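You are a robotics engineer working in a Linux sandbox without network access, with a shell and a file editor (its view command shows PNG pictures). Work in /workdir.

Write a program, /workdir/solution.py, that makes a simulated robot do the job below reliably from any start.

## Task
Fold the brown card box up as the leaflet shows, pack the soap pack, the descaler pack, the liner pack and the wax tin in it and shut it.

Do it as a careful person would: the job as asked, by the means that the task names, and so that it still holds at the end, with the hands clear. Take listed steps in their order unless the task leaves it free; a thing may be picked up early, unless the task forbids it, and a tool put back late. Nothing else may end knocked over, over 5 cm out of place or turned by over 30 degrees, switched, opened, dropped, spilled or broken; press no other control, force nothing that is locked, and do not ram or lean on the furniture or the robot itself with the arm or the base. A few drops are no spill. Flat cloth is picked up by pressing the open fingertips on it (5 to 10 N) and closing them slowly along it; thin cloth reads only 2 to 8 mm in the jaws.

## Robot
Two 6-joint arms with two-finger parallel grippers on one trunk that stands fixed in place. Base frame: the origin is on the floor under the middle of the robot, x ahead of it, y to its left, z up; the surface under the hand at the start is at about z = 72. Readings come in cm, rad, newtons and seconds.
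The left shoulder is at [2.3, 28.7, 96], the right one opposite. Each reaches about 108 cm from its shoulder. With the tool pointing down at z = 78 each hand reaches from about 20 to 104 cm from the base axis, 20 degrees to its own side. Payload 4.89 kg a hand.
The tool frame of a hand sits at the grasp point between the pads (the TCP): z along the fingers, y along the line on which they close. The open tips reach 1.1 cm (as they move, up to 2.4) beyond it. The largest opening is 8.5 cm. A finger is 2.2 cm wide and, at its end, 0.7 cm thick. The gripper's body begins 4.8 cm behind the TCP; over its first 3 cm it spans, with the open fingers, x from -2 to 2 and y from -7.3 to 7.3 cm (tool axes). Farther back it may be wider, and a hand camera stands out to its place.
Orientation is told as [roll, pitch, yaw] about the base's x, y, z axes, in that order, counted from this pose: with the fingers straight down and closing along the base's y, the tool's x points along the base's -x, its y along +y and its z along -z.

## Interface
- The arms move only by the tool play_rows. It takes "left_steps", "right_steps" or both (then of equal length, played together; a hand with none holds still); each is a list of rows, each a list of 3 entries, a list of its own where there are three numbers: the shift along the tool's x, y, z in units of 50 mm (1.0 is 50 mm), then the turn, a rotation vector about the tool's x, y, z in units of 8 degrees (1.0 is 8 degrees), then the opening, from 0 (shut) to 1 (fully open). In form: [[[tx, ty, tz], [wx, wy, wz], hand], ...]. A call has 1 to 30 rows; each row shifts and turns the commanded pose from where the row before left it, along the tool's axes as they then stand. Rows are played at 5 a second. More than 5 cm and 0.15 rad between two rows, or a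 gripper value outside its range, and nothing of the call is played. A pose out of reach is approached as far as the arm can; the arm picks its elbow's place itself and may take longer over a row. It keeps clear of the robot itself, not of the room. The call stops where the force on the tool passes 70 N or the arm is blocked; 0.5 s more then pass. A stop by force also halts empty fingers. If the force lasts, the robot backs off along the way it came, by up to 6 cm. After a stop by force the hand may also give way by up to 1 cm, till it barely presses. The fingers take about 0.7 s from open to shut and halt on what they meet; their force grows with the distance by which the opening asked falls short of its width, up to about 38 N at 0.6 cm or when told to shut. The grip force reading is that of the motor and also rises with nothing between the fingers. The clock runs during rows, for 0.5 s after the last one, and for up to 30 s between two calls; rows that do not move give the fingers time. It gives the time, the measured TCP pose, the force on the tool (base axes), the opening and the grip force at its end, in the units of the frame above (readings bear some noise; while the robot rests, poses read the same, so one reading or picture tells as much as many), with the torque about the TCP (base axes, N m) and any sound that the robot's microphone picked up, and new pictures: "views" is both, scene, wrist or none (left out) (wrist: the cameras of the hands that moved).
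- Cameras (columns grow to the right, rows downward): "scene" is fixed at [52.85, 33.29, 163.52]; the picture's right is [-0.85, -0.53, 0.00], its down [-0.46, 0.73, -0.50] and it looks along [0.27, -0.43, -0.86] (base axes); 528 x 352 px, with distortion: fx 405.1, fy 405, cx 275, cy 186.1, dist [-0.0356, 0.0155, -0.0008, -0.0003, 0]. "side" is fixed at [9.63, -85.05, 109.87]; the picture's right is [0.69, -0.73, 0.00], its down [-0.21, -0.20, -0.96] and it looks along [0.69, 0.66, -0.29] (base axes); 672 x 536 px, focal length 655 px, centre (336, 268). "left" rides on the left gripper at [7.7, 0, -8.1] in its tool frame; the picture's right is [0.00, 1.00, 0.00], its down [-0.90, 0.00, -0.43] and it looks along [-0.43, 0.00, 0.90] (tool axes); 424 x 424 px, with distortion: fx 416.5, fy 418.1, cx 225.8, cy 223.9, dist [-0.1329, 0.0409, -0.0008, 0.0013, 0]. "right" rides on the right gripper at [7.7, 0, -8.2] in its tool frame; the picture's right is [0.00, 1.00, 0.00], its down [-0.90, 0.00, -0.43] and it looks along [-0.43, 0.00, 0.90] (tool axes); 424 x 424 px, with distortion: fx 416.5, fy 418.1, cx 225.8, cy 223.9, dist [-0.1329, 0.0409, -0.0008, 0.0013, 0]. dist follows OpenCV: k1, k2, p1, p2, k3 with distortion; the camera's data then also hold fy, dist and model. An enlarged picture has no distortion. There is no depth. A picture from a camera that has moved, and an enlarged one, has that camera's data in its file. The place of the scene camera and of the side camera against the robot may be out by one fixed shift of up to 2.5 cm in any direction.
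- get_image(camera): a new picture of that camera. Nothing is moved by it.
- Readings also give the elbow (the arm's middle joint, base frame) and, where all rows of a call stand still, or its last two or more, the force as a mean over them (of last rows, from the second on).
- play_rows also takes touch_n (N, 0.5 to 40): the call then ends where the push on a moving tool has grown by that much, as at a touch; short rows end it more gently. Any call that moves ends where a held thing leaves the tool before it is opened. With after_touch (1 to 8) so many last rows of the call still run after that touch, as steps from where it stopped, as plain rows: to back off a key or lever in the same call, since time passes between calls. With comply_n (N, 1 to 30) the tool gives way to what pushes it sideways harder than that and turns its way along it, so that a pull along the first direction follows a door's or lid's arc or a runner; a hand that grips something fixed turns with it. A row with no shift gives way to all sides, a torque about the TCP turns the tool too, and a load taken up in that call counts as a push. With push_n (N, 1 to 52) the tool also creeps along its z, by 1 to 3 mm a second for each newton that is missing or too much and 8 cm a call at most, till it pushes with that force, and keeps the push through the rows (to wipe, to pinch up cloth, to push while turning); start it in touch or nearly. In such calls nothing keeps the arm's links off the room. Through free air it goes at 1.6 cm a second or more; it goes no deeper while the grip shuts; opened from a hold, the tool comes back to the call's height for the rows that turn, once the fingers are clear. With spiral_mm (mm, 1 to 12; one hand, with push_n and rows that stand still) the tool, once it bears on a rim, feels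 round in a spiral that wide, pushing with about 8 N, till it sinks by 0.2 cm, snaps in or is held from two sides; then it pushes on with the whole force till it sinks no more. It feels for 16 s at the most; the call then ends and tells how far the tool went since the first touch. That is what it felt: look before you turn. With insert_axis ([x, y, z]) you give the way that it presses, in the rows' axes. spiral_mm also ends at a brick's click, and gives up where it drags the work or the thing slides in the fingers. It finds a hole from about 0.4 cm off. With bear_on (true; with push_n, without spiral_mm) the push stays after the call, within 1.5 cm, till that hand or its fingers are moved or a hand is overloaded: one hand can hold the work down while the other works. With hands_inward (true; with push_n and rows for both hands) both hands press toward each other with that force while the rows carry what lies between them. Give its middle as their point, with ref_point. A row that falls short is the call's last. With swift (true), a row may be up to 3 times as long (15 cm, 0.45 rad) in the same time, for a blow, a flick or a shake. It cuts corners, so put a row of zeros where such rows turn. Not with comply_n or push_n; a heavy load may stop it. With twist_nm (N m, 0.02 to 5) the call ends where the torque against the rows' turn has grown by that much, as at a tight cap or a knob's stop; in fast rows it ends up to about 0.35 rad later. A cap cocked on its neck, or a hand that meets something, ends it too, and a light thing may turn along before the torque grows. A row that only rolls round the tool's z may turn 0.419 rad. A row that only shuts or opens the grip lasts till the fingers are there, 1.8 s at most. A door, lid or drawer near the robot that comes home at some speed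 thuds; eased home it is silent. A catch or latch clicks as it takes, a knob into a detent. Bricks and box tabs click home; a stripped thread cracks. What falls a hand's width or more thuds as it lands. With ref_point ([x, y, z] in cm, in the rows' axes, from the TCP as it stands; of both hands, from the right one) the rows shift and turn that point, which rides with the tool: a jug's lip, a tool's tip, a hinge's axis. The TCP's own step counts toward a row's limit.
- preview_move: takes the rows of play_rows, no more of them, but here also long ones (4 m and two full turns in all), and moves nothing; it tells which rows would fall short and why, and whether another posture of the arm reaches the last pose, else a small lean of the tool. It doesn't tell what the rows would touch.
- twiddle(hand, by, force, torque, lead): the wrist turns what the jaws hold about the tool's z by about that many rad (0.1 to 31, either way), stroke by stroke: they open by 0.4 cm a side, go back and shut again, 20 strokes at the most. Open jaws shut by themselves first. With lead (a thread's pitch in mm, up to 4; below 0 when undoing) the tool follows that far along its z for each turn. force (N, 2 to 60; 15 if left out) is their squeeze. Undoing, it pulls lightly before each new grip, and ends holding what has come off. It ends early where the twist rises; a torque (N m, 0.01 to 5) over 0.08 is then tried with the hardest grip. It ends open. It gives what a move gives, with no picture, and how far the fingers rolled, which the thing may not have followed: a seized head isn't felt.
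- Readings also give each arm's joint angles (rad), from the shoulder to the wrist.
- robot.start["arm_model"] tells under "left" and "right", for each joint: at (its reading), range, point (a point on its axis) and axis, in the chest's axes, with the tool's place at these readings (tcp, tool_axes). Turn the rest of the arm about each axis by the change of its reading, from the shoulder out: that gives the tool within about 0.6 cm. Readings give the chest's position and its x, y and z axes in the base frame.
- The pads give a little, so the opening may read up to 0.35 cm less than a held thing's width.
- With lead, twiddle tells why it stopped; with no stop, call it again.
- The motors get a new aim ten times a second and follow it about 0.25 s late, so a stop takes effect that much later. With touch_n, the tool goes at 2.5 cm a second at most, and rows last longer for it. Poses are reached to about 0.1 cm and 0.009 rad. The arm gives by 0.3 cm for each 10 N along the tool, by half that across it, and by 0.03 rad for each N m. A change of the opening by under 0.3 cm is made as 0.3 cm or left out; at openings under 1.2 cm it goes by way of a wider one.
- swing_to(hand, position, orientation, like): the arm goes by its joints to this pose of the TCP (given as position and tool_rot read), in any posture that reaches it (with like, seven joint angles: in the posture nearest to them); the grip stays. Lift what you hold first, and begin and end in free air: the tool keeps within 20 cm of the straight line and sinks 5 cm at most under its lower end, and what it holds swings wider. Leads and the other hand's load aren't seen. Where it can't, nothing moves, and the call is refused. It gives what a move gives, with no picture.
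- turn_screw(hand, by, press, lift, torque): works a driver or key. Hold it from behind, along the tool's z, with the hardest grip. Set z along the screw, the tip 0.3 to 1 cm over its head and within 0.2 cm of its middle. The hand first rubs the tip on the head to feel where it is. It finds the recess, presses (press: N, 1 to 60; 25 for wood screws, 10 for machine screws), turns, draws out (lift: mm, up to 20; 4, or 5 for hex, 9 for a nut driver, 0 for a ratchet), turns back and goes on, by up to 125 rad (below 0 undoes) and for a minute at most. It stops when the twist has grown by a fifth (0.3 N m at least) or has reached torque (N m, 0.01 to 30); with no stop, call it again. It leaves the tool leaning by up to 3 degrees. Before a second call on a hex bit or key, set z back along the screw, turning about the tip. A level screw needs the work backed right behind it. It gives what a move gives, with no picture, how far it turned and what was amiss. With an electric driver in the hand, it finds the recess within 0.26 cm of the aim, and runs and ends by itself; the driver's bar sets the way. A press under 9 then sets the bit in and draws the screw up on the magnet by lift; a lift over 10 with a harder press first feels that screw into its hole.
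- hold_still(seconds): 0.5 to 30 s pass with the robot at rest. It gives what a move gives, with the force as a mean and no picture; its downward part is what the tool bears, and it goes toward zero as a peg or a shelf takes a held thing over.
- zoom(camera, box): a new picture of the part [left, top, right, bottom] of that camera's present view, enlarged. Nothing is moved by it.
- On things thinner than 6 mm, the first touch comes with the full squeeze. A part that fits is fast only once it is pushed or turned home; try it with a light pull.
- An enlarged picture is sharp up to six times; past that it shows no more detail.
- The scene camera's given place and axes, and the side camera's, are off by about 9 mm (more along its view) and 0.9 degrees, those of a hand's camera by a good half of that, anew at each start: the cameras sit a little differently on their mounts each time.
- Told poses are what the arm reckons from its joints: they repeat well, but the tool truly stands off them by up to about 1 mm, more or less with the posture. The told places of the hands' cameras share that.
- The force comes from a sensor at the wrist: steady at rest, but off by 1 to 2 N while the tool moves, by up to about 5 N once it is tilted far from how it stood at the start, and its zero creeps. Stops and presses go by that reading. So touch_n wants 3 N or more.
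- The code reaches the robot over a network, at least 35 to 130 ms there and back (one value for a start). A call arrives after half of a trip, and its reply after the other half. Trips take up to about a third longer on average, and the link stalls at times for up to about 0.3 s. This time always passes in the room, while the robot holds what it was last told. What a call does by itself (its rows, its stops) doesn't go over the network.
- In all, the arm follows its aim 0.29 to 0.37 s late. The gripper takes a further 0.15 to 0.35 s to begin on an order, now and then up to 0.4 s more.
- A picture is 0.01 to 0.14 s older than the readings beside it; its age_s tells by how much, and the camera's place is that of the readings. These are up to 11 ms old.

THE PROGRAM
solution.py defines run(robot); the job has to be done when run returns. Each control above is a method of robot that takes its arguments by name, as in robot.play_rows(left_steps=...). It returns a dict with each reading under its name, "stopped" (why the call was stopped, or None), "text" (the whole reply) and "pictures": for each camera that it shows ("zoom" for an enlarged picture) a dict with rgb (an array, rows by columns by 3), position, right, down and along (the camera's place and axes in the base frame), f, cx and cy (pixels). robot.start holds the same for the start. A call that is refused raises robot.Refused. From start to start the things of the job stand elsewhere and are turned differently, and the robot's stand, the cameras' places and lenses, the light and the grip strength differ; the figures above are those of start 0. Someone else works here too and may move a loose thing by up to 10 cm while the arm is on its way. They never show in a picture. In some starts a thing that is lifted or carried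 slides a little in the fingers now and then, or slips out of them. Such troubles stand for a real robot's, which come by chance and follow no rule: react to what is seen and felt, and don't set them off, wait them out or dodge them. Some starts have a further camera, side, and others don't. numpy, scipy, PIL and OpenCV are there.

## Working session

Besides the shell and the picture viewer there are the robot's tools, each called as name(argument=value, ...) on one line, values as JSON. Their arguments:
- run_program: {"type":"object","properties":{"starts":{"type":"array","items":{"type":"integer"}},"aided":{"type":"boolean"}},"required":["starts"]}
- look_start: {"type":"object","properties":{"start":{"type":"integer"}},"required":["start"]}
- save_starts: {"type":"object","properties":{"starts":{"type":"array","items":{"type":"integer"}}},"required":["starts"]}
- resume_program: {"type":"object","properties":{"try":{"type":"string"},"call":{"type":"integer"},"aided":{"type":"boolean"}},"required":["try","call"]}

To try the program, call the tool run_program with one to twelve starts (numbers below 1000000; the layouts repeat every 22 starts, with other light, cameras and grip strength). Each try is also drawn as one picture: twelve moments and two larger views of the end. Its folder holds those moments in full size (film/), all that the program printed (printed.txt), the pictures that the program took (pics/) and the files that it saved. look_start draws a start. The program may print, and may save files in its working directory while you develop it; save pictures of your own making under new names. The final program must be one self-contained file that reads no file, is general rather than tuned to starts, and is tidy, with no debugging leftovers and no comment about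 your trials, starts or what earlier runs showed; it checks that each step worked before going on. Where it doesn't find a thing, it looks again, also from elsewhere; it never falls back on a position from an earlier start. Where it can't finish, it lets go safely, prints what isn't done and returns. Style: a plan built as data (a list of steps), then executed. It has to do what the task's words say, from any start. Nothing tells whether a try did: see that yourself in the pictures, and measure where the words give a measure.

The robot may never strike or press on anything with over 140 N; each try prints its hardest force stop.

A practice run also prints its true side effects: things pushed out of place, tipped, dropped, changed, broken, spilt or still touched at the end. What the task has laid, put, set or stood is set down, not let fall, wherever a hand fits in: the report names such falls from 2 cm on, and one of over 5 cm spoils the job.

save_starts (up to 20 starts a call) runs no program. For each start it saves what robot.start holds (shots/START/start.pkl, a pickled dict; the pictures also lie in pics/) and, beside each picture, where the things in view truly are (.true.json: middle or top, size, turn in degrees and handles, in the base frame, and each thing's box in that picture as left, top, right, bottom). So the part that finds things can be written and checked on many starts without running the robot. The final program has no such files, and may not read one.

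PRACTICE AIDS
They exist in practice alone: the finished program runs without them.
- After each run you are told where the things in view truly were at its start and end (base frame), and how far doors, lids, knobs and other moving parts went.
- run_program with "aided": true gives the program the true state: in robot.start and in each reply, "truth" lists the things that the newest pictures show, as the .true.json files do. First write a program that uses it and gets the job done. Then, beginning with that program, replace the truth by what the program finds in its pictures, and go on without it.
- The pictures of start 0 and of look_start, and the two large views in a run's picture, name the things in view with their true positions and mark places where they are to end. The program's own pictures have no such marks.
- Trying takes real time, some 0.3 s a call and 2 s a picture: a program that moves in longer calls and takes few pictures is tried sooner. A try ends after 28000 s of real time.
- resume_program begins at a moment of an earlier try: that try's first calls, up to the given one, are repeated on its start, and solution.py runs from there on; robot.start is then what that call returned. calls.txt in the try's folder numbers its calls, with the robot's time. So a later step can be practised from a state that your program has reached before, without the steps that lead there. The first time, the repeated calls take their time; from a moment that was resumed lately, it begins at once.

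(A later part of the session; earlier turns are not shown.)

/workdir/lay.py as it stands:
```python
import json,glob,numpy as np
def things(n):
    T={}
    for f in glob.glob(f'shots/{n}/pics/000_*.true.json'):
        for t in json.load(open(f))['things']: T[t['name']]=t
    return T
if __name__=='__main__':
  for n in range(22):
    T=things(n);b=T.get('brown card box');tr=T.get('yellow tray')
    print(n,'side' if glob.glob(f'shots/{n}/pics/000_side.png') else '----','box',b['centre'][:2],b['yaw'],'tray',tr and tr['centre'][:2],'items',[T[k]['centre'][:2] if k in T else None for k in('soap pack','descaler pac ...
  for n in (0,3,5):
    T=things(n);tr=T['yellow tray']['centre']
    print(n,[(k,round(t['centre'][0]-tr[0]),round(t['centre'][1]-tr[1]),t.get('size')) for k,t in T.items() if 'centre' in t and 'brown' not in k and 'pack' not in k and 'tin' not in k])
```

```bash
cd /workdir && cat src/g_steps.py
```

```text
# ---------------------------------------------------------------- steps: getting ready

def survey(work):
    views = work.scan()
    work.eyes.learn_table(views[2:6])
    work.box = work.eyes.search_box(work.box, views)
    work.box, share = work.eyes.fit(box_parts, work.box, PLACE, views, brownness, calibrate=HANDS)
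    require(share > 0.4, "the box is not seen")
    work.box, share = work.eyes.fit(box_parts, work.box, PLACE, views + work.circle("right"), brownness, calibrate=HANDS)
    require(share > 0.5, "the box is not seen")
    for item in ITEMS:
        work.places[item] = work.eyes.find_item(item, views)
        require(work.places[item], f"the {item.name} is not seen")
    own = box_parts(work.box) + [item.parts(place)[0] for item, place in work.places.items()]
    work.layout = Layout(work.arms.reach, Room(work.eyes, views, own))
    work.home = work.layout.work_place(work.frame, work.places)


def grips_on(work, item):
    return [grip for _, grip in work.layout.grips(item, work.places[item], work.obstacles(item))]


def packing_grip(work, item):
    """The best upright grip across the item's width, or None."""
    return next((g for g in grips_on(work, item) if g.axes[2, 2] < -0.999 and g.width == item.size[1]), None)


def set_aside(work, item, keep_off):
    """Move an item to a free place away from the points `keep_off`, if a hand can."""
    def spot(grip):
        obstacles = work.obstacles(item)
        return work.layout.spare_spot(work.places[item], grip, np.concatenate([keep_off, obstacles]), obstacles)

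    if work.take(item, lambda: next((grip for grip in grips_on(work, item)[:4] if spot(grip)), None)):
        grip = work.load[1]
        work.put(spot(grip) or frame_of(work.places[item]), 0)
        work.locate(item, grip.hand)


def clear_way(work, frames):
    """Move the items that lie where the box will pass, or where the fingers will work on it."""
    keep_off = np.concatenate([frame.to_world(BLANK) for frame in frames]
                              + [frame.to_world(FINGER_ROOM) for frame in (frames[0], work.home)])
    for item in in_the_way(work.loose, keep_off):
        set_aside(work, item, keep_off)


def drag_nearer(work):
    """Draw the flat box by a fingertip to where both hands can raise a side."""
    goal = work.layout.drag(work.frame, work.loose)
    shift = goal.origin - work.frame.origin
    clear_way(work, [Frame(*(work.frame.origin + k * shift)[:2], goal.yaw) for k in np.linspace(0, 1, 6)])
    middle = work.frame.to_world(MIDDLE)
    hand = min(HANDS, key=lambda h: np.linalg.norm(work.arms.reach[h].shoulder - middle))
    way = work.frame.axes.T @ (work.arms.reach[hand].shoulder - middle)
    work.hold(hand, vec(*MIDDLE) + UP * CARD, tool_axes(way, way, 20), 12)
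    work.arms.go(hand, Pose(work.arms.aim[hand].p + shift), STILL, step=0.6)
    work.watch()


def make_handle(work, lift):
    """Raise a side where the box lies, so that a hand can take the box by it."""
    name, way = NAMED[lift.side] + " side", (lift.side, 0)
    finger = edge_finger(work.frame, way, 0, lift.camera)
    lookout = work.arms.above(lift.pusher, finger(14.5, 1))
    work.hold(lift.holder, (-4 * lift.side, 0, CARD), lift.axes, 42, lookout)
    raise_edge(work, lift.pusher, finger, way, SIDE, 5.1, work.box[name])
    work.arms.go(lift.pusher, finger(13, 1), finger(11.3, 2), *arc(finger, SIDE, 4, 90, 110), STILL, step=0.6)
    work.arms.go(lift.pusher, finger(12, 4), finger(13, 10), step=1.5)
    work.watch({name: 57})
    require(work.box[name] > 40, f"the {name} has not come up")


def slide_home(work, side, slide):
    arms, hand = work.arms, slide.hand
    ready = handle_pose(work.frame, side, slide.camera, 8, 7)
    arms.travel({hand: ready, other(hand): work.lookout(other(hand), ready)})
    work.confirm(other(hand))
    arms.go(other(hand), PARK[other(hand)], step=4.0)
    touched = arms.go(hand, handle_pose(work.frame, side, slide.camera, 8, 1.8), touch_n=6, step=0.5)
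    require(not touched, "the fingers met something at the side")
    arms.go(hand, *(Pose(gap=gap, rows=2) for gap in (6, 4, 2, 0)), Pose(rows=5))
    require(0.1 < arms.gap(hand) < 0.8, "the side is not in the fingers")
    last = Frame(*work.home.to_world((side * 1.9, 0, 0))[:2], work.home.yaw)   # springing back, the side shoves the box
    arms.go(hand, *(handle_pose(frame, side, slide.camera, 0, 1.8) for frame in slide.path[:-1] + [last]), STILL, carrying=True)
    arms.go(hand, Pose(gap=7, rows=6), raised(arms.aim[hand], 7)._replace(gap=7))
    work.box.update(x=work.home.origin[0], y=work.home.origin[1], yaw=work.home.yaw)
    views = work.circle(hand) + work.circle(other(hand))
    require(work.track(views, {NAMED[side] + " side": 70}, calibrate=HANDS), "the box is not seen")


def fetch_box(work):
    """Bring the box to the work place, unless it is there."""
    for _ in range(6):
        if work.at_home:
            return clear_way(work, [work.frame])
        handles = [side for side, name in NAMED.items() if work.box[name + " side"] > 40]
        lifts = {side: lift for side in NAMED if not handles and (lift := work.layout.lift(work.frame, side))}
        plan = work.layout.slide(work.frame, work.home, work.loose, handles or lifts)
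        if not plan:
            drag_nearer(work)
            continue
        side, slide = plan
        clear_way(work, [work.frame] + slide.path)
        if handles:
            slide_home(work, side, slide)
        else:
            make_handle(work, lifts[side])
    raise Trouble("the box does not come to the work place")


# ---------------------------------------------------------------- steps: folding

def edge_finger(frame, way, across, camera):
    """Poses (distance out, height) of a shut, upright hand with a pad's back toward a panel that points along `way`."""
    way, axes = vec(*way, 0), tool_axes(camera)
    offset = (0, -0.65 * np.sign(axes[:, 1] @ way), 0)
    return lambda out, z, rows=1: frame.tip(abs(way[[1, 0, 2]]) * across + way * out + UP * z, axes, 0, offset, rows)


def arc(finger, crease, radius, first, last, rise=0.15):
    angles = np.linspace(first, last, 1 + int(np.ceil((last - first) / 10)))
    return [finger(crease + radius * cos(a), rise + radius * sin(a)) for a in angles]


def raise_edge(work, hand, finger, way, crease, length, angle):
    """Press a fingertip against a panel's edge, carry the edge up along its arc, and get behind the panel."""
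    arms, holder, edge = work.arms, other(hand), crease + length
    out, held = work.frame.axes @ vec(*way, 0), arms.aim[holder]
    arms.travel({hand: finger(edge + 1, 1)})
    if angle > 45:
        return
    depth, brace = 0.8, 0.4
    if angle < 12:
        arms.go(hand, finger(edge + 0.8, -0.15), step=0.4)
        for _ in range(4):
            arms.move({hand: [finger(edge - 0.1 - depth, -0.15, 4), STILL], holder: [Pose(held.p + brace * out)]}, step=0.4)
            lack = 22 - arms.force(hand) @ out
            if abs(lack) < 2.5:
                break
            depth, brace = depth + lack / 36, brace + lack / 50
        require(lack < 8, "the finger does not catch the panel's edge")
    way_up = [finger(crease + (length - 0.1) * cos(a) - depth * (cos(a) + sin(a) / 4),
                     length * sin(a) - 0.8 * (sin(a) - cos(a) / 4) * min(1, a / 15))
              for a in range(5, 66, 5) if a > angle - 8]
    arms.move({hand: way_up, holder: [Pose()] * (len(way_up) - 5) + [held]}, step=0.6)
    arms.go(hand, finger(crease + 0.6 * length, length + 0.4), finger(edge + 0.8, length - 1), finger(edge + 0.8, 1), step=1.2)


def raise_side(work, side):
    """Card springs back, so the side is bent over far inward."""
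    name, finger = NAMED[side] + " side", edge_finger(work.frame, (side, 0), -3, BACK)
    work.hold("left", (-4 * side, -3, CARD), tool_axes(FRONT, FRONT, 32), 42)
    raise_edge(work, "right", finger, (side, 0), SIDE, 5.1, work.box[name])
    work.arms.go("right", finger(13, 1), finger(11.3, 2), *arc(finger, SIDE, 4, 90, 140),
                 finger(4.7, 2), finger(4.6, 1.1), STILL, step=0.6)
    work.arms.go("right", finger(5.5, 3), finger(10, 5.5), finger(12, 12), step=1.5)
    work.watch({name: 84, NAMED[side] + " back ear": -44, NAMED[side] + " front ear": -44})
    require(work.box[name] > 72, f"the {name} does not stand")


def turn_ears(work, end, first, last):
    """Sweep a finger round each corner at this end, from the angle `first` to `last`."""
    holder, hand, way = ("left", "right", BACK) if end == "back" else ("right", "left", FRONT)
    away = (0, -way[1])
    work.hold(holder, (0, -3 if end == "back" else 11, CARD), tool_axes(away, away, 25), 22)
    for side in NAMED:
        def finger(angle, z=2.2):
            return work.frame.tip((side * (SIDE - 4.2 * sin(angle)), way[1] * (8.02 + 4.2 * cos(angle)), z), tool_axes(way))

        work.arms.travel({hand: finger(first)})
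        work.arms.go(hand, *map(finger, np.linspace(first, last, 15)), STILL, step=1.2)
        work.arms.go(hand, *map(finger, np.linspace(last - 15, 45, 5)), finger(45, 12), step=2)
    names = [f"{name} {end} ear" for name in NAMED.values()]
    work.watch(dict.fromkeys(names, 75 if last < 150 else 96))
    require(all(work.box[name] > 50 for name in names), f"the {end} ears have not turned in")


def crease_inner_wall(work):
    """Fold the inner wall back onto the front wall, so that it stays bent."""
    arms, finger = work.arms, edge_finger(work.frame, FRONT, 0, RIGHT)
    work.hold("right", (0, 5, CARD), tool_axes(BACK, BACK, 25), 42)
    raise_edge(work, "left", finger, FRONT, 13.7, 4.9, work.box["inner wall"])
    arms.go("left", finger(18, 1), finger(16.4, 1.9), finger(13.85, 3.2), *arc(finger, 13.5, 3.25, 90, 160, 0.5), STILL, step=0.6)
    arms.go("left", finger(10.5, 3), finger(12.5, 6.5), finger(16.5, 9), step=1.5)
    work.watch({"inner wall": 79})
    require(work.box["inner wall"] > 60, "the inner wall has not come up")


def roll_front_wall(work):
    """Scoop the front wall up with one finger and curl the inner wall over the ears with the other;
    then the other hand presses the wall's top till the tabs click into their slots."""
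    arms, frame = work.arms, work.frame

    def jaws(v, z, tilt, gap=OPEN, rows=1):
        return frame.tip((0, v, z), tool_axes(RIGHT, FRONT, tilt), gap, (0, gap / 2, 0), rows)

    def curled(angle):
        half, low = 45 + angle / 2, 3 - angle / 90
        span = vec(0.15 + 0.65 * sin(half) + 3 * cos(angle) + 0.15 * sin(angle),
                   5.05 - low + 0.65 * cos(half) - 3 * sin(angle) + 0.15 * cos(angle))
        return jaws(-SIDE, low, heading(span), np.linalg.norm(span), 2)

    def clamp(u, z, tilt, gap, rows=1):
        return frame.tip((u, -8.1, z), tool_axes(RIGHT, RIGHT, tilt))._replace(gap=gap, rows=rows)

    def thumb(z, v=-7.3):
        return frame.tip((-4, v, z + 0.22), tool_axes(BACK, LEFT, 20))

    work.hold("right", (0, 5, CARD), tool_axes(BACK, BACK, 25), 42)
    arms.travel({"left": jaws(-16.3, 1.2, 35)})
    scoop = [jaws(-SIDE - WALL * cos(a), 0.3 + 4.4 * sin(a) - a / 50, 35 + a / 4) for a in (10, 20, 35)]
    arms.go("left", jaws(-15, 0.4, 35), jaws(-13.4, 0.4, 35), *scoop, jaws(-10.3, 2.6, 48), jaws(-8.2, 3.2, 54), STILL, step=0.4)
    arms.go("left", *(jaws(-8.2, 3.2, 54, gap) for gap in np.arange(8, 4.4, -0.5)), STILL)
    for first in (0, 30, 60):
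        arms.go("left", *(curled(first + angle) for angle in (7.5, 15, 22.5, 30)), STILL)
    arms.go("left", jaws(-8.55, 2, 0, 0.95, 6)._replace(gap=0), STILL)
    require(0.6 < arms.gap("left") < 1.4, "the inner wall is not folded against the front wall")
    arms.go("left", clamp(0, 2.2, 0, 1.4, 5), clamp(3, 1.2, 20, 1.4), step=0.6)
    arms.go("right", raised(arms.aim["right"], 10), thumb(9, 2), thumb(8), thumb(6.4), STILL)
    arms.settle("right")
    clicks = arms.clicks
    arms.move({"right": [thumb(4.9), STILL], "left": [Pose(gap=1.02)]}, step=0.3)
    for z in np.arange(4.5, 1.5, -0.35):
        if arms.clicks >= clicks + 2 or np.linalg.norm(arms.force("right")) > 60:
            break
        arms.go("right", thumb(z), STILL)
    for gap in (1.5, 0, 1.5, 0):
        if arms.clicks < clicks + 2:
            arms.go("left", Pose(gap=gap, rows=6))
    arms.go("right", thumb(9), thumb(12, 5))
    arms.go("left", clamp(3, 1.8, 20, 7, 8), clamp(3, 12, 20, 7))
    work.watch({"front wall": 90, "wall top": 81, "inner wall": 98, "left front ear": 90, "right front ear": 90})
    require(arms.clicks > clicks and work.box["front wall"] > 80, "the tabs have not clicked into their slots")


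def fold_wing(work, side):
    """Fold the wing right over onto the lid and keep it there a moment, so that it stays upright."""
    arms, name, finger = work.arms, NAMED[side] + " wing", edge_finger(work.frame, (side, 0), 22.8, BACK)
    work.hold("left", (-4 * side, 22.8, CARD), tool_axes((-side, 0), FRONT, 34), 42)
    raise_edge(work, "right", finger, (side, 0), 8.05, 4.1, work.box[name])
    arms.go("right", finger(11.7, 1), finger(10.5, 1.6), finger(8.4, 2.75), *arc(finger, 8.05, 2.75, 100, 165, 0.4), step=0.6)
    arms.go("right", finger(5.3, -0.4), Pose(rows=20), step=0.3)
    arms.go("right", finger(5.3, 2), finger(7, 5.5), finger(9, 12), step=1.5)
    work.watch({name: 97})
    require(work.box[name] > 85, f"the {name} does not stand")


def fold_flap(work):
    """Bend the flap no farther than upright: it is to spring against the front wall and so keep the lid shut."""
    finger = edge_finger(work.frame, BACK, 0, RIGHT)
    work.hold("left", (0, 17, CARD), tool_axes(FRONT, FRONT, 25), 42)
    raise_edge(work, "right", finger, BACK, 29.1, 4, work.box["flap"])
    work.arms.go("right", finger(32.7, 1), finger(31.5, 1.6), finger(29.45, 2.7), STILL, step=0.6)
    work.arms.go("right", finger(33.1, 2.7), finger(34, 12), step=1.5)
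    work.watch({"flap": 47})
    require(work.box["flap"] > 35, "the flap has not come up")


# ---------------------------------------------------------------- steps: packing and shutting

def inside(work, item):
    u, v, _ = work.frame.to_local(item.parts(work.places[item])[0]).T
    return abs(u).max() < 7.8 and -7.1 < v.min() and v.max() < 8.2


def pack(work, item):
    if not packing_grip(work, item):
        set_aside(work, item, work.frame.to_world(FINGER_ROOM))
    require(work.take(item, lambda: packing_grip(work, item)), f"no hand reaches the {item.name}")
    grip = work.load[1]
    spot, reach = work.frame.to_world((*item.spot, 0)), work.arms.reach[grip.hand]
    goals = [Frame(*spot[:2], work.frame.yaw + item.grip_yaw + half - heading(grip.axes[:, 1])) for half in (0, 180)]
    work.put(min(goals, key=lambda goal: abs(reach.posture(*grip_pose(goal, grip, 0, 0)[:2])[2])), CARD)
    work.locate(item, grip.hand)
    require(inside(work, item), f"the {item.name} does not lie in the box")
    work.packed.append(item)
    work.watch()


def lid_point(wall, lid, along, outward=0.0):
    """A point on the lid's middle line, for these angles of the back wall and of the lid."""
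    slope = wall + lid
    return vec(0, SIDE + WALL * cos(wall) + along * cos(slope) + outward * sin(slope),
               CARD / 2 + WALL * sin(wall) + along * sin(slope) - outward * cos(slope))


def hold_corner(work):
    work.hold("left", (8.2, -7.6, 5.1), tool_axes(FRONT, (1, -0.6), 30), 20)


def lift_lid(work):
    """Lift the lid by a wing, so that it stays off the table and a finger gets under it."""
    arms, frame, angle = work.arms, work.frame, np.clip(work.box["right wing"], 90, 100)
    up = vec(cos(angle), 0, sin(angle))
    axes = turn((0, 1, 0), 90 - angle) @ tool_axes(FRONT, BACK, 30)

    def pinch(wall, gap, back=0.0, rows=1):
        swing = turn((1, 0, 0), wall)
        point = vec(0, SIDE, CARD / 2) + swing @ (vec(8.05, 16.1, 0) + 1.9 * up - back * axes[:, 2])
        return frame.tip(point, swing @ axes)._replace(gap=gap, rows=rows)

    hold_corner(work)
    arms.travel({"right": pinch(0, 4, 6)})
    arms.go("right", pinch(0, 4), pinch(0, 0, rows=8))
    require(0.1 < arms.gap("right") < 0.8, "the wing is not in the fingers")
    arms.go("right", *(pinch(wall, 0) for wall in range(5, 61, 5)), Pose(rows=8), carrying=True)
    arms.go("right", *(pinch(wall, 0) for wall in range(55, 29, -5)), pinch(30, 4, rows=5), pinch(30, 4, 8))
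    work.watch({"back wall": 28})
    require(work.box["back wall"] > 12, "the lid has not come up")


def shut_lid(work):
    """One hand pushes the lid over; the other bends the flap in and guides it behind the front wall."""
    arms, frame, axes = work.arms, work.frame, tool_axes(FRONT, BACK, 48)

    def pusher(wall, lid, along=7.0, off=0.0, rows=1):
        outward = vec(0, sin(wall + lid), -cos(wall + lid))
        return frame.tip(lid_point(wall, lid, along, CARD / 2 + 1.1 * abs(axes[:, 0] @ outward) + off), axes, rows=rows)

    def guide(v, z, rows=1):
        return frame.tip((0, v, z), tool_axes(FRONT), 0, (-1.1, 0, 0), rows)

    def flap_edge(flap, lid=68):
        slope = 90 + lid + flap
        return (lid_point(90, lid, LID) + (0, 4 * cos(slope) + 0.15 * sin(slope), 4 * sin(slope) - 0.15 * cos(slope) - 1))[1:]

    hold_corner(work)
    arms.travel({"right": frame.tip((0, 35, 1.4), axes)})
    arms.go("right", frame.tip((0, 26, 1.4), axes))
    arms.go("right", *(pusher(wall, 0, min(13, 17.8 - 0.12 * wall)) for wall in range(20, 91, 5)),
            *(pusher(90, lid) for lid in (*range(5, 66, 5), 68)), STILL, step=1.5)
    require(np.linalg.norm(arms.force("right")) < 8, "the wings do not enter the box")
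    lifted = raised(arms.aim["left"], 2.8)
    arms.go("left", lifted, Pose(lifted.p + frame.axes @ (3, -6, 3)), guide(-13, 12), guide(-11.5, 8), STILL)
    arms.settle("left")
    arms.go("left", *(guide(*flap_edge(flap)) for flap in (*range(50, 101, 5), 103)), STILL, step=0.4)
    arms.go("left", guide(-7.1, 5.6), guide(-7.1, 4.4, 3), STILL, step=0.4)
    arms.go("right", *(pusher(90, lid, rows=4) for lid in (72, 76, 80)), STILL)
    arms.go("left", guide(-7.1, 5.8, 2), guide(-9, 6, 3), guide(-13, 9), step=1)
    arms.go("right", *(pusher(90, lid, rows=4) for lid in (85, 90, 95)), STILL)
    arms.go("right", pusher(90, 90, off=3), pusher(90, 90, off=12), step=1.5)
    work.box["flap"] = 88
    work.watch({"back wall": 89, "lid": 92})
    require(work.box["back wall"] + work.box["lid"] > 176, "the lid does not stay shut")


def stand_back(work):
    work.arms.travel(PARK)


# ---------------------------------------------------------------- the plan

Step = namedtuple("Step", "title action arguments", defaults=((),))
PLAN = [
    Step("find the box and the four things", survey),
    Step("bring the box to where both hands reach it", fetch_box),
    *(Step(f"raise the {name} side", raise_side, (side,)) for side, name in NAMED.items()),
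    Step("turn the back ears in", turn_ears, ("back", -85, 128)),
    Step("turn the front ears in", turn_ears, ("front", -85, 128)),
    Step("crease the inner wall", crease_inner_wall),
    Step("raise the front wall and lock it over the ears", roll_front_wall),
    Step("square the back ears", turn_ears, ("back", 35, 168)),
    *(Step(f"fold the lid's {name} wing up", fold_wing, (side,)) for side, name in NAMED.items()),
    Step("fold the lid's flap up", fold_flap),
    *(Step(f"pack the {item.name}", pack, (item,)) for item in ITEMS),
    Step("lift the lid", lift_lid),
    Step("shut the lid", shut_lid),
    Step("take the hands away", stand_back),
]
TRIES = 3


def carry_out(work, step):
    """Try a step; after trouble, let go, look at everything again and try once more."""
    for attempt in range(TRIES):
        try:
            if attempt and work.home:
                work.watch()
                fetch_box(work)
            step.action(work, *step.arguments)
            return True
        except Trouble as trouble:
            print(f"{step.title}: {trouble}")
            try:
                work.withdraw()
            except Trouble as further:
                print(f"drawing back: {further}")
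    return False


def run(robot):
    work = Work(robot)
    for index, step in enumerate(PLAN):
        if not carry_out(work, step):
            print("Not done:", "; ".join(left.title for left in PLAN[index:]))
            return
    print("The box is folded, packed and shut.")
```

```bash
cd /workdir && cat dev.py b.py offline.py devlib.py dry.py; ls runs | tail -20
```

```text
# ======== dev hooks
import pickle, base64, time as _time, traceback
np.set_printoptions(suppress=True, precision=2, linewidth=220)
T = {}; N = [0]; W = [None]
def short(n): return n.replace('brown card box ', '').replace('lid wing', 'wing').replace('lid flap', 'flap')
def ini(n): return ''.join(w[0] for w in n.split()) if ' ' in n else n
def log(*a):
    with open('log.txt', 'a') as f: print(*a, file=f)
def both(*a): print(*a); log(*a)
_call = Arms.call
def call(self, name, **k):
    if DEV.get('film') and name == 'play_rows' and DEV['cur'] in DEV['film']: k['views'] = 'wrist'
    N[0] += 1
    r = _call(self, name, **k)
    for t in r.get('truth') or []: T[short(t['name'])] = t
    if name == 'get_image': log(N[0], 'image', k)
    else:
        w = W[0]; X = w.frame if w and 'x' in w.box else Frame(0, 0, 0); o = f'{N[0]} t={r["time"]:.0f} {len(k.get("left_steps") or k.get("right_steps") or [])}rows'
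        for h in HANDS:
            p = self.pose(h)
            if p.p[2] < TABLE + 24: o += f' |{h[0]} {X.to_local(p.p + p.R[:, 2] * tip_reach(p.gap)).round(2)} F{(self.force(h) @ X.axes).round().astype(int)} g={self.gap(h)}/{r[h + "_gripper_force"]:.0f}'
        if r.get('truth'):
            new = {n: t['now'] for n, t in T.items() if 'now' in t}; old = DEV.get('old', {}); DEV['old'] = new
            o += ' ' + ' '.join(f'{ini(n)}={a:.0f}' for n, a in sorted(new.items()) if abs(a - old.get(n, 0)) > .9)
        extra = [l for l in r['text'].split('\n') if not l.startswith(('left', 'right', 'time', 'chest'))]
        log(o, extra or '')
    return r
Arms.call = call
_fit = Eyes.fit
def fit(self, shape, state, spread, *a, **k):
    s, q = _fit(self, shape, state, spread, *a, **k)
    log('   fit', getattr(getattr(shape, '__self__', None), 'name', 'box'), f'{q:.2f}', {ini(n): round(float(s[n] - state[n]), 2) for n in spread})
    return s, q
Eyes.fit = fit
def report(w, tag=''):
    b = T.get('brown card box')
    if not b or 'x' not in w.box: return
    o = f'  [{N[0]}] {tag} err=({w.box["x"] - b["centre"][0]:.2f},{w.box["y"] - b["centre"][1]:.2f},{wrap(w.box["yaw"] - b["yaw"]):.1f})'
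    seen = DEV.setdefault('seen', {})
    for n in PANELS:
        if n in T and 'now' in T[n]:
            if abs(T[n]['now'] - seen.get(n, (0, 0))[0]) > 2.5 or abs(w.box[n] - seen.get(n, (0, 0))[1]) > 5:
                seen[n] = T[n]['now'], w.box[n]; o += f' {ini(n)}={T[n]["now"]:.0f}/{w.box[n]:.0f}'
    both(o)
_track = Work.track
def track(self, *a, **k):
    r = _track(self, *a, **k); report(self, 'seen' if r else 'LOST'); return r
Work.track = track
def item_err(w, it):
    t, p = T.get(it.name), w.places.get(it)
    return t and p and f'{it.name[:4]} err={vec(p["x"] - t["centre"][0], p["y"] - t["centre"][1], 0 if it.round else wrap(p["yaw"] - t["yaw"], 0, 180)).round(1)} at {w.frame.to_local(t["centre"]).round(1)}'
_locate = Work.locate
def locate(self, it, h):
    _locate(self, it, h); both(f'  [{N[0]}] located', item_err(self, it))
Work.locate = locate
_take = Work.take
def take(self, it, choose):
    r = _take(self, it, choose); g = r and self.load[1]
    both(f'  [{N[0]}] take', item_err(self, it), g and f'{g.hand} tilt {np.degrees(np.arccos(-g.axes[2, 2])):.0f} w {g.width}'); return r
Work.take = take
def dump(w, index):
    room = w.layout and w.layout.room
    d = dict(index=index, n=N[0], box=w.box, places={i.name: p for i, p in w.places.items()}, packed=[i.name for i in w.packed], mount=w.eyes.mount, table=w.eyes.table,
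             room=room and (room.corner, room.edge, np.float16(room.distance)), home=w.home and (*w.home.origin[:2], w.home.yaw), aim={h: tuple(p) for h, p in w.arms.aim.items()},
             zero=w.arms.zero, model=DEV['model'], T=T, extra={k: v for k, v in vars(w).items() if isinstance(v, (int, float, str, bool))})
    pickle.dump(d, open(f'state_{N[0]}.pkl', 'wb'))
def restore(robot):
    d = pickle.loads(base64.b64decode(DEV['state'])); robot.start = {**robot.start, **d['model']}; DEV['model'] = d['model']
    w = Work(robot); by = {i.name: i for i in ITEMS}; T.update(d['T']); N[0] = d['n']
    w.box, w.places, w.packed = d['box'], {by[n]: p for n, p in d['places'].items()}, [by[n] for n in d['packed']]
    w.eyes.mount, w.eyes.table = d['mount'], d['table']; w.arms.aim = {h: Pose(*p) for h, p in d['aim'].items()}; w.arms.zero = d['zero']
    vars(w).update(d['extra'])
    if d['room']:
        room = Room.__new__(Room); room.corner, room.edge, room.distance = d['room'][0], d['room'][1], np.float64(d['room'][2])
        w.layout, w.home = Layout(w.arms.reach, room), Frame(*d['home'])
    return w, d['index']
_carry = carry_out
def carry_out(work, step):
    DEV['cur'] = step.title; dump(work, PLAN.index(step)); t = _time.time()
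    log('==', step.title); print(f'[{N[0]}] {step.title[:28]}')
    return _carry(work, step)
_run = run
def run(robot):
    global TRIES
    TRIES = DEV.get('tries', TRIES); t0 = _time.time()
    if DEV.get('state'): w, first = restore(robot)
    else:
        DEV['model'] = {k: robot.start[k] for k in ('arm_model', 'chest position')}; w, first = Work(robot), 0
        for t in robot.start.get('truth') or []: T[short(t['name'])] = t
    W[0] = w
    if DEV.get('hook'): globals()[DEV['hook']](w); return
    for step in PLAN[first:DEV.get('until')]:
        if not carry_out(w, step): print('GAVE UP'); break
        if step.action is survey: report(w, 'survey'); both('  home', w.home.origin[:2], 'edge', w.layout.room.edge, *[item_err(w, i) for i in ITEMS])
    dump(w, PLAN.index(step) + 1); print('end', N[0], 'calls', round(_time.time() - t0), 's', 'sim', w.arms.reading['time'])
#!/usr/bin/env python3
"""b.py final | b.py [key=value ...]  (state=runs/NNN_startS/state_K.pkl until=N tries=N film=title,.. extra=file.py hook=name)"""
import sys, glob, base64
src = ''.join(open(f).read() for f in sorted(glob.glob('/workdir/src/*.py')))
if sys.argv[1:] != ['final']:
    D = dict(a.split('=', 1) for a in sys.argv[1:])
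    for k in ('until', 'tries'):
        if k in D: D[k] = int(D[k])
    if 'state' in D: D['state'] = base64.b64encode(open(D['state'], 'rb').read()).decode()
    if 'film' in D: D['film'] = D['film'].split(',')
    src += f'\nDEV = {D!r}\n' + open('/workdir/dev.py').read()
    if 'extra' in D: src += open(D['extra']).read()
open('/workdir/solution.py', 'w').write(src)
compile(src, 'solution.py', 'exec')
import sys,glob,pickle,base64,os
src=''.join(open(f).read() for f in sorted(glob.glob('/workdir/src/*.py')))
exec(src); DEV={}; exec(open('/workdir/dev.py').read())
def log(*a): pass
class Rb: start=pickle.load(open('/workdir/shots/0/start.pkl','rb'))
def state(f):
    DEV['state']=base64.b64encode(open(f,'rb').read()); w,i=restore(Rb()); W[0]=w; return w
import json,glob,os,sys,time
for f in sorted(glob.glob('/workdir/src/[a-e]_*.py')): exec(open(f).read())
from PIL import Image
np.set_printoptions(suppress=True,linewidth=200,precision=3)
def load(f,gap=8.5):
    p=json.load(open(f[:-4]+'.json'));p['rgb']=np.array(Image.open(f).convert('RGB'))
    R=np.array([p['right'],p['down'],p['along']]).T@np.array([[0,1,0],[-.903,0,-.429],[-.429,0,.903]])
    return View(os.path.basename(f)[:-4].split('_')[1],p,Pose(p['position']-R@vec(7.7,0,-8.15),R,gap))
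def run_views(d): return [load(f) for f in sorted(glob.glob(d+'/pics/*.png')) if f.endswith(('left.png','right.png')) and '/000_' not in f]
def flat(x,y,yaw): return dict({k:0. for k in PANELS},x=x,y=y,yaw=yaw)
def topix(view,q):
    x,y=q[...,0],q[...,1];k1,k2,p1,p2,k3=view.picture['dist'];r2=x*x+y*y;s=1+r2*(k1+r2*(k2+r2*k3))
    return np.stack([view.picture['cx']+view.picture['f']*(x*s+2*p1*x*y+p2*(r2+2*x*x)),view.picture['cy']+view.picture['fy']*(y*s+p1*(r2+2*y*y)+2*p2*x*y)],-1)
def overlay(E,view,parts,signal,window=4,k=2,wire=True):
    im=cv2.resize(view.picture['rgb'],None,fx=k,fy=k,interpolation=cv2.INTER_CUBIC)
    m=E.marks(view,parts,signal,window)
    if wire:
      for p in parts:
        q=view.project(p,E.mount[view.hand]);h=q[cv2.convexHull(np.float32(q*400),returnPoints=False)[:,0]]
        pts=np.concatenate([np.linspace(a,b,8) for a,b in zip(h,np.roll(h,-1,0))])
        if abs(pts).max()<1: cv2.polylines(im,[np.int32(topix(view,pts)*k*16-8)],True,(0,255,255),1,cv2.LINE_AA,4)
    for q in topix(view,m.found): cv2.circle(im,tuple(np.int32(q*k*16-8)),16,(255,0,0),-1,cv2.LINE_AA,4)
    return im
"""kinematic dry run of the plan on the 22 layouts"""
import sys,time
exec(open('/workdir/offline.py').read())
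import lay
TY={3:27,4:37,9:42,12:42,13:42,14:32,20:37}
XE={3:35,4:40,9:45,12:40,13:50,14:25,20:45}
class FakeRoom(Room):
    def __init__(s,xe,ty):
        g=table_grid(1.0);s.corner=g[0,0,:2];s.edge=xe;x,y=g[...,0],g[...,1]
        ob=(x<20)|(x>xe+80)|((y>ty-11)&(x>xe+4)&(x<xe+25))|((y>ty-7)&(x>xe+4)&(x<xe+40))|((x>xe+60)&(y>ty-47)&(y<ty-3))|((y<ty-102)&(x>xe+25))|(y<-78)
        tall=(x<20)|(np.hypot(x-xe-33.4,y-ty+2.3)<2)|((x>xe+60)&(y>ty-47)&(y<ty-3))|(y<-82)|(y>58)
        e=ndimage.distance_transform_edt
        s.distance=np.array([e(~ob),e(~ob)]+[e(~tall)]*4+[x*0+50])
S={}
def move(self,ways,step=3.,carrying=False,**o):
    rows=self.rows({h:ways.get(h,[]) for h in HANDS},step);n=len(rows['left'])-1
    S['t']+=n*.22+.8
    m=min(self.reach[h].margin(rows[h]) for h in ways)
    B=[[self.reach[h].balls(q) for h,q in zip(HANDS,pair)] for pair in zip(*rows.values())]
    ap=min(room_between(*b) for b in B)
    w=W[0];low=9
    if w.layout:
        for b in B:
            for mid,r in b:
                z=mid[:,2]-r-TABLE; k=(z<22)&(mid[:,0]>w.layout.room.edge+3)
                rod=np.hypot(*(mid[:,:2]-S['rod']).T)-r-1.5
                if k.any(): low=min(low,np.min(np.where(z<6,w.layout.room.clearance(mid*(1,1,0))-r,rod)[k]))
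    import inspect
    where='/'.join(f'{f.function}' for f in inspect.stack()[1:5] if f.function not in('go','carry_out','<module>','travel'))
    for k,v in (('m',m),('ap',ap),('room',low)):
        if v<S['lim'][k]: S['bad'].append(f'{k}={v:.1f} {where}')
    self.aim.update({h:rows[h][-1] for h in HANDS});return False
Arms.move=move;Arms.settle=lambda *a:None
Arms.force=lambda s,h:np.zeros(3)
Arms.gap=lambda s,h:.3
_req=require
def require(c,t):
    if 'no hand' in t or 'free' in t: _req(c,t)
Work.look=lambda s,*h:[]
def trk(s,v,e,calibrate=()): s.box.update(e);return True
Work.track=trk;Work.confirm=lambda *a:None
Work.fit_item=lambda s,i,st,h,**k:(st,1)
Eyes.find_item=lambda s,i,v:W[0].places[i]
def hold(self,hand,point,axes,force,lookout=None):
    touch=self.frame.tip(point+UP*(1.1*abs(axes[2,0])+.65*abs(axes[2,1])),axes)
    self.arms.travel({hand:raised(touch,1.2),other(hand):lookout or self.lookout(other(hand),touch)});self.arms.go(hand,touch,STILL,step=.15)
Work.hold=hold
_dn=drag_nearer
def drag_nearer(w):
    g=w.layout.drag(w.frame,w.loose);_dn(w);w.box.update(x=g.origin[0],y=g.origin[1]);S['bad'].append('drag')
def take(self,it,ch):
    r=_take(self,it,ch);g=r and self.load[1]
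    S['log'].append(f'{it.name[:2]}{g.hand[0]}{np.degrees(np.arccos(-g.axes[2,2])):.0f}' if r else it.name[:2]+'X');return r
Work.take=take;Work.locate=_locate
if __name__=='__main__':
  for n in map(int,sys.argv[1:]) if sys.argv[1:] else range(22):
    TT=lay.things(n);b=TT['brown card box'];tr=TT.get('yellow tray');t0=time.time()
    xe,ty=(tr['centre'][0]-14.6,tr['centre'][1]) if tr else (TT['lift rod']['centre'][0]-33.4,TT['lift rod']['centre'][1]+2.3) if 'lift rod' in TT else (XE[n],TY[n])
    Rb.start=pickle.load(open(f'/workdir/shots/{n}/start.pkl','rb'))
    w=W[0]=Work(Rb());S.update(t=0,bad=[],log=[],lim=dict(m=.5,ap=1.5,room=.5),rod=vec(xe+33,ty-2.3))
    w.box.update(x=b['centre'][0],y=b['centre'][1],yaw=b['yaw'])
    w.places={it:dict(x=TT[it.name]['centre'][0],y=TT[it.name]['centre'][1],yaw=TT[it.name]['yaw']) for it in ITEMS}
    w.scan();w.circle('right');w.layout=Layout(w.arms.reach,FakeRoom(xe,ty));w.home=w.layout.work_place(w.frame,w.places)
    try:
        for st in PLAN[1:]: st.action(w,*st.arguments)
    except Trouble as e: S['bad'].append(f'TROUBLE {st.title}: {e}')
    skip=('raise_side',) if n else ()
    print(n,f'xe={xe:.0f}',w.home.origin[:2],f't={S["t"]:.0f}',' '.join(S['log']),f'cpu={time.time()-t0:.0f}',[x for x in dict.fromkeys(S['bad']) if not(x.startswith('ap') and x.split()[1] in skip)],flush=True)
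042_start5
042_start8
043_start14
043_start17
043_start2
043_start7
044_start2
044_start5
045_start0
045_start1
045_start14
045_start15
045_start17
045_start2
045_start20
045_start3
045_start5
045_start7
045_start8
045_start9
```

```bash
cd /workdir && for s in 7 0 15 3; do echo "=== $s"; cat runs/045_start$s/printed.txt | cut -c1-200; done; ls runs/045_start7 | head -40
```

```text
=== 7
[0] find the box and the four th
  [18] survey err=(0.06,-0.15,-0.2)
  home [71.4 -8. ] edge 55.7 wax  err=[ 0.4 -0.2  0. ] at [-29.6   5.3   0.9] desc err=[ 0.2 -0.2 -0.1] at [-12.1 -38.6   0.9] soap err=[ 0.1 -0.1  0.2] at [-20.6 -27.5   1. ] line err=[ 0.2 -0.1 -0.7
[18] bring the box to where both 
  [23] take desc err=[-0.1  0.   0.5] at [-12.2 -38.5   3.9] right tilt 20 w 4.2
  [29] located desc err=[ 0.1 -0.1 -0.2] at [-16.  -37.1   0.9]
  [46] seen err=(0.09,-0.15,0.0) rs=58/55
  [65] seen err=(0.20,-0.15,-0.4)
[65] raise the right side
  [76] seen err=(0.11,-0.07,-0.3) rs=83/82 rbe=-34/-36 rfe=-34/-34
[76] raise the left side
  [92] seen err=(0.19,-0.11,-0.2) ls=82/81 lbe=-31/-33 lfe=-31/-33
[92] turn the back ears in
  [105] seen err=(0.14,-0.12,-0.2) rbe=74/91 lbe=73/77
[105] turn the front ears in
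  [117] seen err=(0.13,-0.01,-0.1) rfe=74/87 ls=77/77 lbe=73/85 lfe=75/82
[117] crease the inner wall
  [130] seen err=(0.20,-0.05,-0.9) fw=5/0 iw=78/82
[130] raise the front wall and loc
  [159] seen err=(0.23,-0.12,-1.0) fw=90/92 wt=82/81 iw=98/98 rs=89/87 rfe=90/89 ls=89/89 lfe=90/89
[159] square the back ears
  [171] seen err=(0.22,-0.09,-0.4) rbe=92/98 lbe=93/96
[171] fold the lid's right wing up
  [188] seen err=(0.23,-0.12,-0.5) rw=100/99
[188] fold the lid's left wing up
  [203] seen err=(0.25,-0.10,-0.5) lw=100/110
[203] fold the lid's flap up
  [217] seen err=(0.24,-0.06,-0.6) flap=49/47
[217] pack the wax tin
  [222] take wax  err=[0.2 0.  0. ] at [-34.2  10.5   3.8] right tilt 32 w 5.4
  [228] located wax  err=[ 0.3 -0.1  0. ] at [-21.1  12.6   0.9]
  [233] take wax  err=[ 0.3 -0.   0. ] at [-21.   12.6   3.8] right tilt 0 w 5.4
  [239] located wax  err=[0.3 0.1 0. ] at [3.2 3.8 1.2]
  [242] seen err=(0.21,-0.05,-0.5)
[242] pack the descaler pack
  [247] take desc err=[ 0.2  0.1 -0.4] at [-10.4 -27.3   3.9] left tilt 0 w 4.2
  [253] located desc err=[ 1.1 -0.3  0.1] at [-3.4  3.3  1.2]
  [256] seen err=(0.23,-0.06,-0.5)
[256] pack the soap pack
  [261] take soap err=[0.1 0.1 0.1] at [-17.4 -19.1   4. ] left tilt 0 w 4.5
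  [267] located soap err=[ 0.3 -0.1 -0.3] at [ 3.1 -2.5  1.3]
  [270] seen err=(0.22,-0.07,-0.5)
[270] pack the liner pack
  [275] take line err=[ 0.1  0.  -1. ] at [-30.2 -11.1   3.9] left tilt 32 w 7.0
  [281] located line err=[ 0.2 -0.1  0.1] at [-16.9 -19.8   1. ]
  [286] take line err=[ 0.2 -0.  -0.1] at [-16.9 -19.8   4. ] left tilt 0 w 4.4
  [292] located line err=[ 0.3 -0.1 -0.7] at [-3.2 -2.7  1.3]
  [295] seen err=(0.20,-0.08,-0.5) lbe=93/101
[295] lift the lid
  [308] seen err=(0.06,-0.07,-0.6) bw=0/21 flap=49/103
[308] shut the lid
  [328] seen err=(0.22,-0.02,-0.1) bw=88/89 lid=94/92 flap=85/88 lbe=90/102
[328] take the hands away
end 329 calls 3318 s sim 854.5
=== 0
[0] find the box and the four th
  [18] survey err=(-0.13,-0.04,-0.1)
  home [ 56.9 -22. ] edge 39.7 wax  err=[-0.1  0.   0. ] at [-25.6 -38.3   0.9] desc err=[-0.1 -0.  -0.4] at [-12.8 -37.3   0.9] soap err=[-0.2 -0.1  0.1] at [-24.2 -16.9   1. ] line err=[-0.1 -0.1  0
[18] bring the box to where both 
  [36] seen err=(-0.09,-0.07,0.1) rs=57/52
  [55] seen err=(-0.14,-0.03,0.0)
[55] raise the right side
  [67] seen err=(-0.11,-0.06,0.2) rs=84/83 rbe=-35/-37 rfe=-35/-35
[67] raise the left side
  [82] seen err=(-0.15,-0.05,0.2) ls=83/82 lbe=-34/-35 lfe=-34/-34
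[82] turn the back ears in
  [95] seen err=(-0.11,-0.06,0.3) rbe=75/80 lbe=74/85
[95] turn the front ears in
  [108] seen err=(-0.10,-0.07,0.3) rs=79/78 rfe=76/82 ls=80/78 lfe=76/81
[108] crease the inner wall
  [122] seen err=(-0.14,-0.07,-0.5) fw=4/0 iw=78/83
[122] raise the front wall and loc
  [145] seen err=(-0.09,-0.02,0.1) fw=90/91 wt=80/81 iw=99/98 rs=89/88 rbe=75/87 rfe=90/86 ls=89/87 lfe=90/88
[145] square the back ears
  [157] seen err=(-0.11,-0.03,-0.5) rbe=93/98 lbe=93/96
[157] fold the lid's right wing up
  [174] seen err=(-0.16,-0.05,0.4) rw=100/109
[174] fold the lid's left wing up
  [190] seen err=(-0.16,-0.06,0.4) lw=100/115
[190] fold the lid's flap up
  [205] seen err=(-0.17,-0.10,0.4) flap=48/49
[205] pack the wax tin
  [210] take wax  err=[0.1 0.  0. ] at [-33.6 -34.4   3.9] left tilt 0 w 5.4
  [216] located wax  err=[-0.1 -0.4  0. ] at [3.  3.6 1.2]
  [219] seen err=(-0.16,-0.11,0.4) lbe=93/102
[219] pack the descaler pack
  [224] take desc err=[ 0.   0.1 -0.4] at [-21.4 -30.8   3.9] right tilt 0 w 4.2
  [230] located desc err=[ 0.9  0.  -1.3] at [-3.4  3.3  1.2]
  [233] seen err=(-0.14,-0.12,0.3) rbe=93/103
[233] pack the soap pack
  [238] take soap err=[ 0.   0.  -0.6] at [-37.  -13.4   4. ] right tilt 20 w 4.5
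  [244] located soap err=[-0.  -0.  -0.2] at [-17.3 -19.5   1. ]
  [249] take soap err=[0.  0.  0.1] at [-17.3 -19.4   4. ] left tilt 0 w 4.5
  [255] located soap err=[-0.1 -0.2 -0.6] at [ 2.7 -2.8  1.3]
  [258] seen err=(-0.15,-0.12,0.3)
[258] pack the liner pack
  [263] take line err=[0.1 0.  0.4] at [ -5.9 -39.5   4. ] right tilt 0 w 4.4
  [281] located line err=[ 0.2 -0.   0.3] at [-3.6 -3.1  1.3]
  [284] seen err=(-0.14,-0.14,0.3)
[284] lift the lid
  [297] seen err=(-0.21,-0.14,0.2) wt=80/87 bw=-0/19 flap=48/103
[297] shut the lid
  [317] seen err=(-0.08,-0.16,0.1) bw=88/89 lid=94/87 flap=86/88 rbe=90/105
shut the lid: the lid does not stay shut
  [320] seen err=(-0.08,-0.17,0.1)
  [340] seen err=(-0.17,-0.10,-0.0) fw=90/86 lbe=89/107
shut the lid: the lid does not stay shut
GAVE UP
end 340 calls 3655 s sim 887.9
=== 15
[0] find the box and the four th
  [18] survey err=(0.02,-0.07,-0.5)
  home [ 55.9 -22. ] edge 29.7 wax  err=[ 0.1 -0.   0. ] at [-11.1 -38.9   0.9] desc err=[ 0.1 -0.   0.3] at [-28.7 -36.5   0.9] soap err=[ 0.1 -0.1  0. ] at [  0.7 -28.5   1. ] line err=[0.1 0.  0.6]
[18] bring the box to where both 
  [23] take soap err=[-0.  -0.   0.1] at [  0.6 -28.2   4. ] left tilt 0 w 4.5
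  [29] located soap err=[0.1 0.1 0. ] at [ -3.5 -43.2   1. ]
  [44] seen err=(0.06,-0.03,-0.4) rs=58/54
  [64] seen err=(0.11,-0.12,-0.0)
[64] raise the right side
  [74] seen err=(0.08,-0.10,-0.9) rs=85/83 rbe=-36/-37 rfe=-36/-36
[74] raise the left side
  [89] seen err=(0.10,-0.06,-0.8) ls=82/81 lbe=-32/-34 lfe=-32/-34
[89] turn the back ears in
  [101] seen err=(0.02,-0.09,-0.7) rbe=74/83 lbe=74/81
[101] turn the front ears in
  [114] seen err=(0.04,-0.07,-0.7) rs=81/79 rfe=74/82 ls=79/78 lfe=74/79
[114] crease the inner wall
  [130] seen err=(0.16,-0.03,-0.5) iw=76/80
[130] raise the front wall and loc
  [153] seen err=(0.13,-0.04,-0.0) fw=90/92 wt=80/81 iw=99/98 rs=89/87 rfe=90/89 ls=89/89 lfe=90/89
[153] square the back ears
  [165] seen err=(0.12,-0.05,-0.5) rbe=92/97 lbe=93/98
[165] fold the lid's right wing up
fold the lid's right wing up: stopped in row 4 (right hand): the force on the tool passed its limit at 70 N (the readings are from after the stop); the commanded pose is now the measured one
  [177] seen err=(0.13,-0.08,-0.5)
fold the lid's right wing up: stopped in row 5 (right hand): the force on the tool passed its limit at 70 N (the readings are from after the stop); the commanded pose is now the measured one
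GAVE UP
end 186 calls 1963 s sim 472.9
=== 3
[0] find the box and the four th
  [18] survey err=(-0.04,-0.13,-0.5)
  home [ 56.9 -22. ] edge 39.7 wax  err=[ 0.1 -0.2  0. ] at [28.4 -8.6  0.9] desc err=[ 0.  -0.2  0.1] at [44.1 26.9  0.9] soap err=[ 0.1 -0.2  0.1] at [26.9 21.7  1. ] line err=[ 0.1 -0.1 -0.3] at [3
[18] bring the box to where both 
  [23] take soap err=[-0.  0.  0.] at [26.9 21.7  4. ] left tilt 0 w 4.5
  [29] located soap err=[ 0.  -0.1  0.2] at [36.2 21.6  1. ]
  [46] seen err=(-0.05,-0.14,-0.4) ls=58/55
  [66] seen err=(-0.06,-0.11,0.1)
[66] raise the right side
  [80] seen err=(0.03,-0.12,0.2) rs=83/82 rbe=-34/-36 rfe=-34/-34
[80] raise the left side
  [90] seen err=(-0.00,-0.13,0.2) ls=82/81 lbe=-34/-36 lfe=-34/-34
[90] turn the back ears in
  [102] seen err=(0.03,-0.17,0.2) rbe=73/86 lbe=74/91
[102] turn the front ears in
  [115] seen err=(0.04,-0.06,0.2) rs=79/78 rfe=74/82 ls=78/77 lfe=74/83
[115] crease the inner wall
  [129] seen err=(0.03,-0.08,0.5) fw=5/0 iw=78/82
[129] raise the front wall and loc
  [153] seen err=(0.03,-0.09,0.0) fw=90/92 wt=80/82 iw=99/98 rs=89/88 rfe=90/88 ls=89/87 lfe=90/90
[153] square the back ears
  [165] seen err=(0.03,-0.16,0.4) rbe=92/98 lbe=93/98
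[165] fold the lid's right wing up
fold the lid's right wing up: stopped in row 3 (right hand): the force on the tool passed its limit at 70 N (the readings are from after the stop); the commanded pose is now the measured one
  [178] seen err=(0.04,-0.11,0.4)
  [193] seen err=(-0.08,-0.11,0.1) rw=100/115
[193] fold the lid's left wing up
  [209] seen err=(-0.06,-0.12,0.1) lw=100/109
[209] fold the lid's flap up
  [224] seen err=(-0.06,-0.13,0.1) flap=47/47 rbe=92/103 lbe=93/104
[224] pack the wax tin
  [229] take wax  err=[0. 0. 0.] at [-36.7 -10.1   3.9] right tilt 20 w 5.4
  [235] located wax  err=[ 0.1 -0.   0. ] at [-22.9 -10.    0.9]
  [240] take wax  err=[ 0.1 -0.   0. ] at [-22.8  -9.9   4. ] right tilt 0 w 5.4
  [246] located wax  err=[0.3 0.  0. ] at [3.2 3.9 1.2]
  [249] seen err=(-0.09,-0.14,0.2)
[249] pack the descaler pack
  [254] take desc err=[ 0.  -0.   0.2] at [ -7.7 -35.9   3.9] right tilt 0 w 4.2
  [260] located desc err=[ 0.4 -0.1 -1.7] at [-3.2  3.2  1.2]
  [263] seen err=(-0.07,-0.14,0.2)
[263] pack the soap pack
  [268] take soap err=[ 0.   0.  -0.1] at [-10.5 -26.9   4. ] left tilt 0 w 4.5
  [274] located soap err=[ 0.1  1.  -1.4] at [ 3.3 -3.   1.3]
pack the soap pack: the soap pack does not lie in the box
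  [277] seen err=(-0.02,-0.13,0.1) rw=100/109 lbe=93/109
  [277] take soap err=[ 0.1  1.  -1.4] at [ 3.4 -3.   1.3] False
  [277] take soap err=[ 0.1  1.  -1.4] at [ 3.4 -3.   1.3] False
  [277] take soap err=[ 0.1  1.  -1.4] at [ 3.4 -3.   1.3] False
pack the soap pack: no hand reaches the soap pack
GAVE UP
end 277 calls 2580 s sim 706.0
calls.txt
film
film.png
log.txt
pics
printed.txt
solution.py
state_0.pkl
state_105.pkl
state_117.pkl
state_130.pkl
state_159.pkl
state_171.pkl
state_18.pkl
state_188.pkl
state_203.pkl
state_217.pkl
state_242.pkl
state_256.pkl
state_270.pkl
state_295.pkl
state_308.pkl
state_328.pkl
state_329.pkl
state_65.pkl
state_76.pkl
state_92.pkl
```

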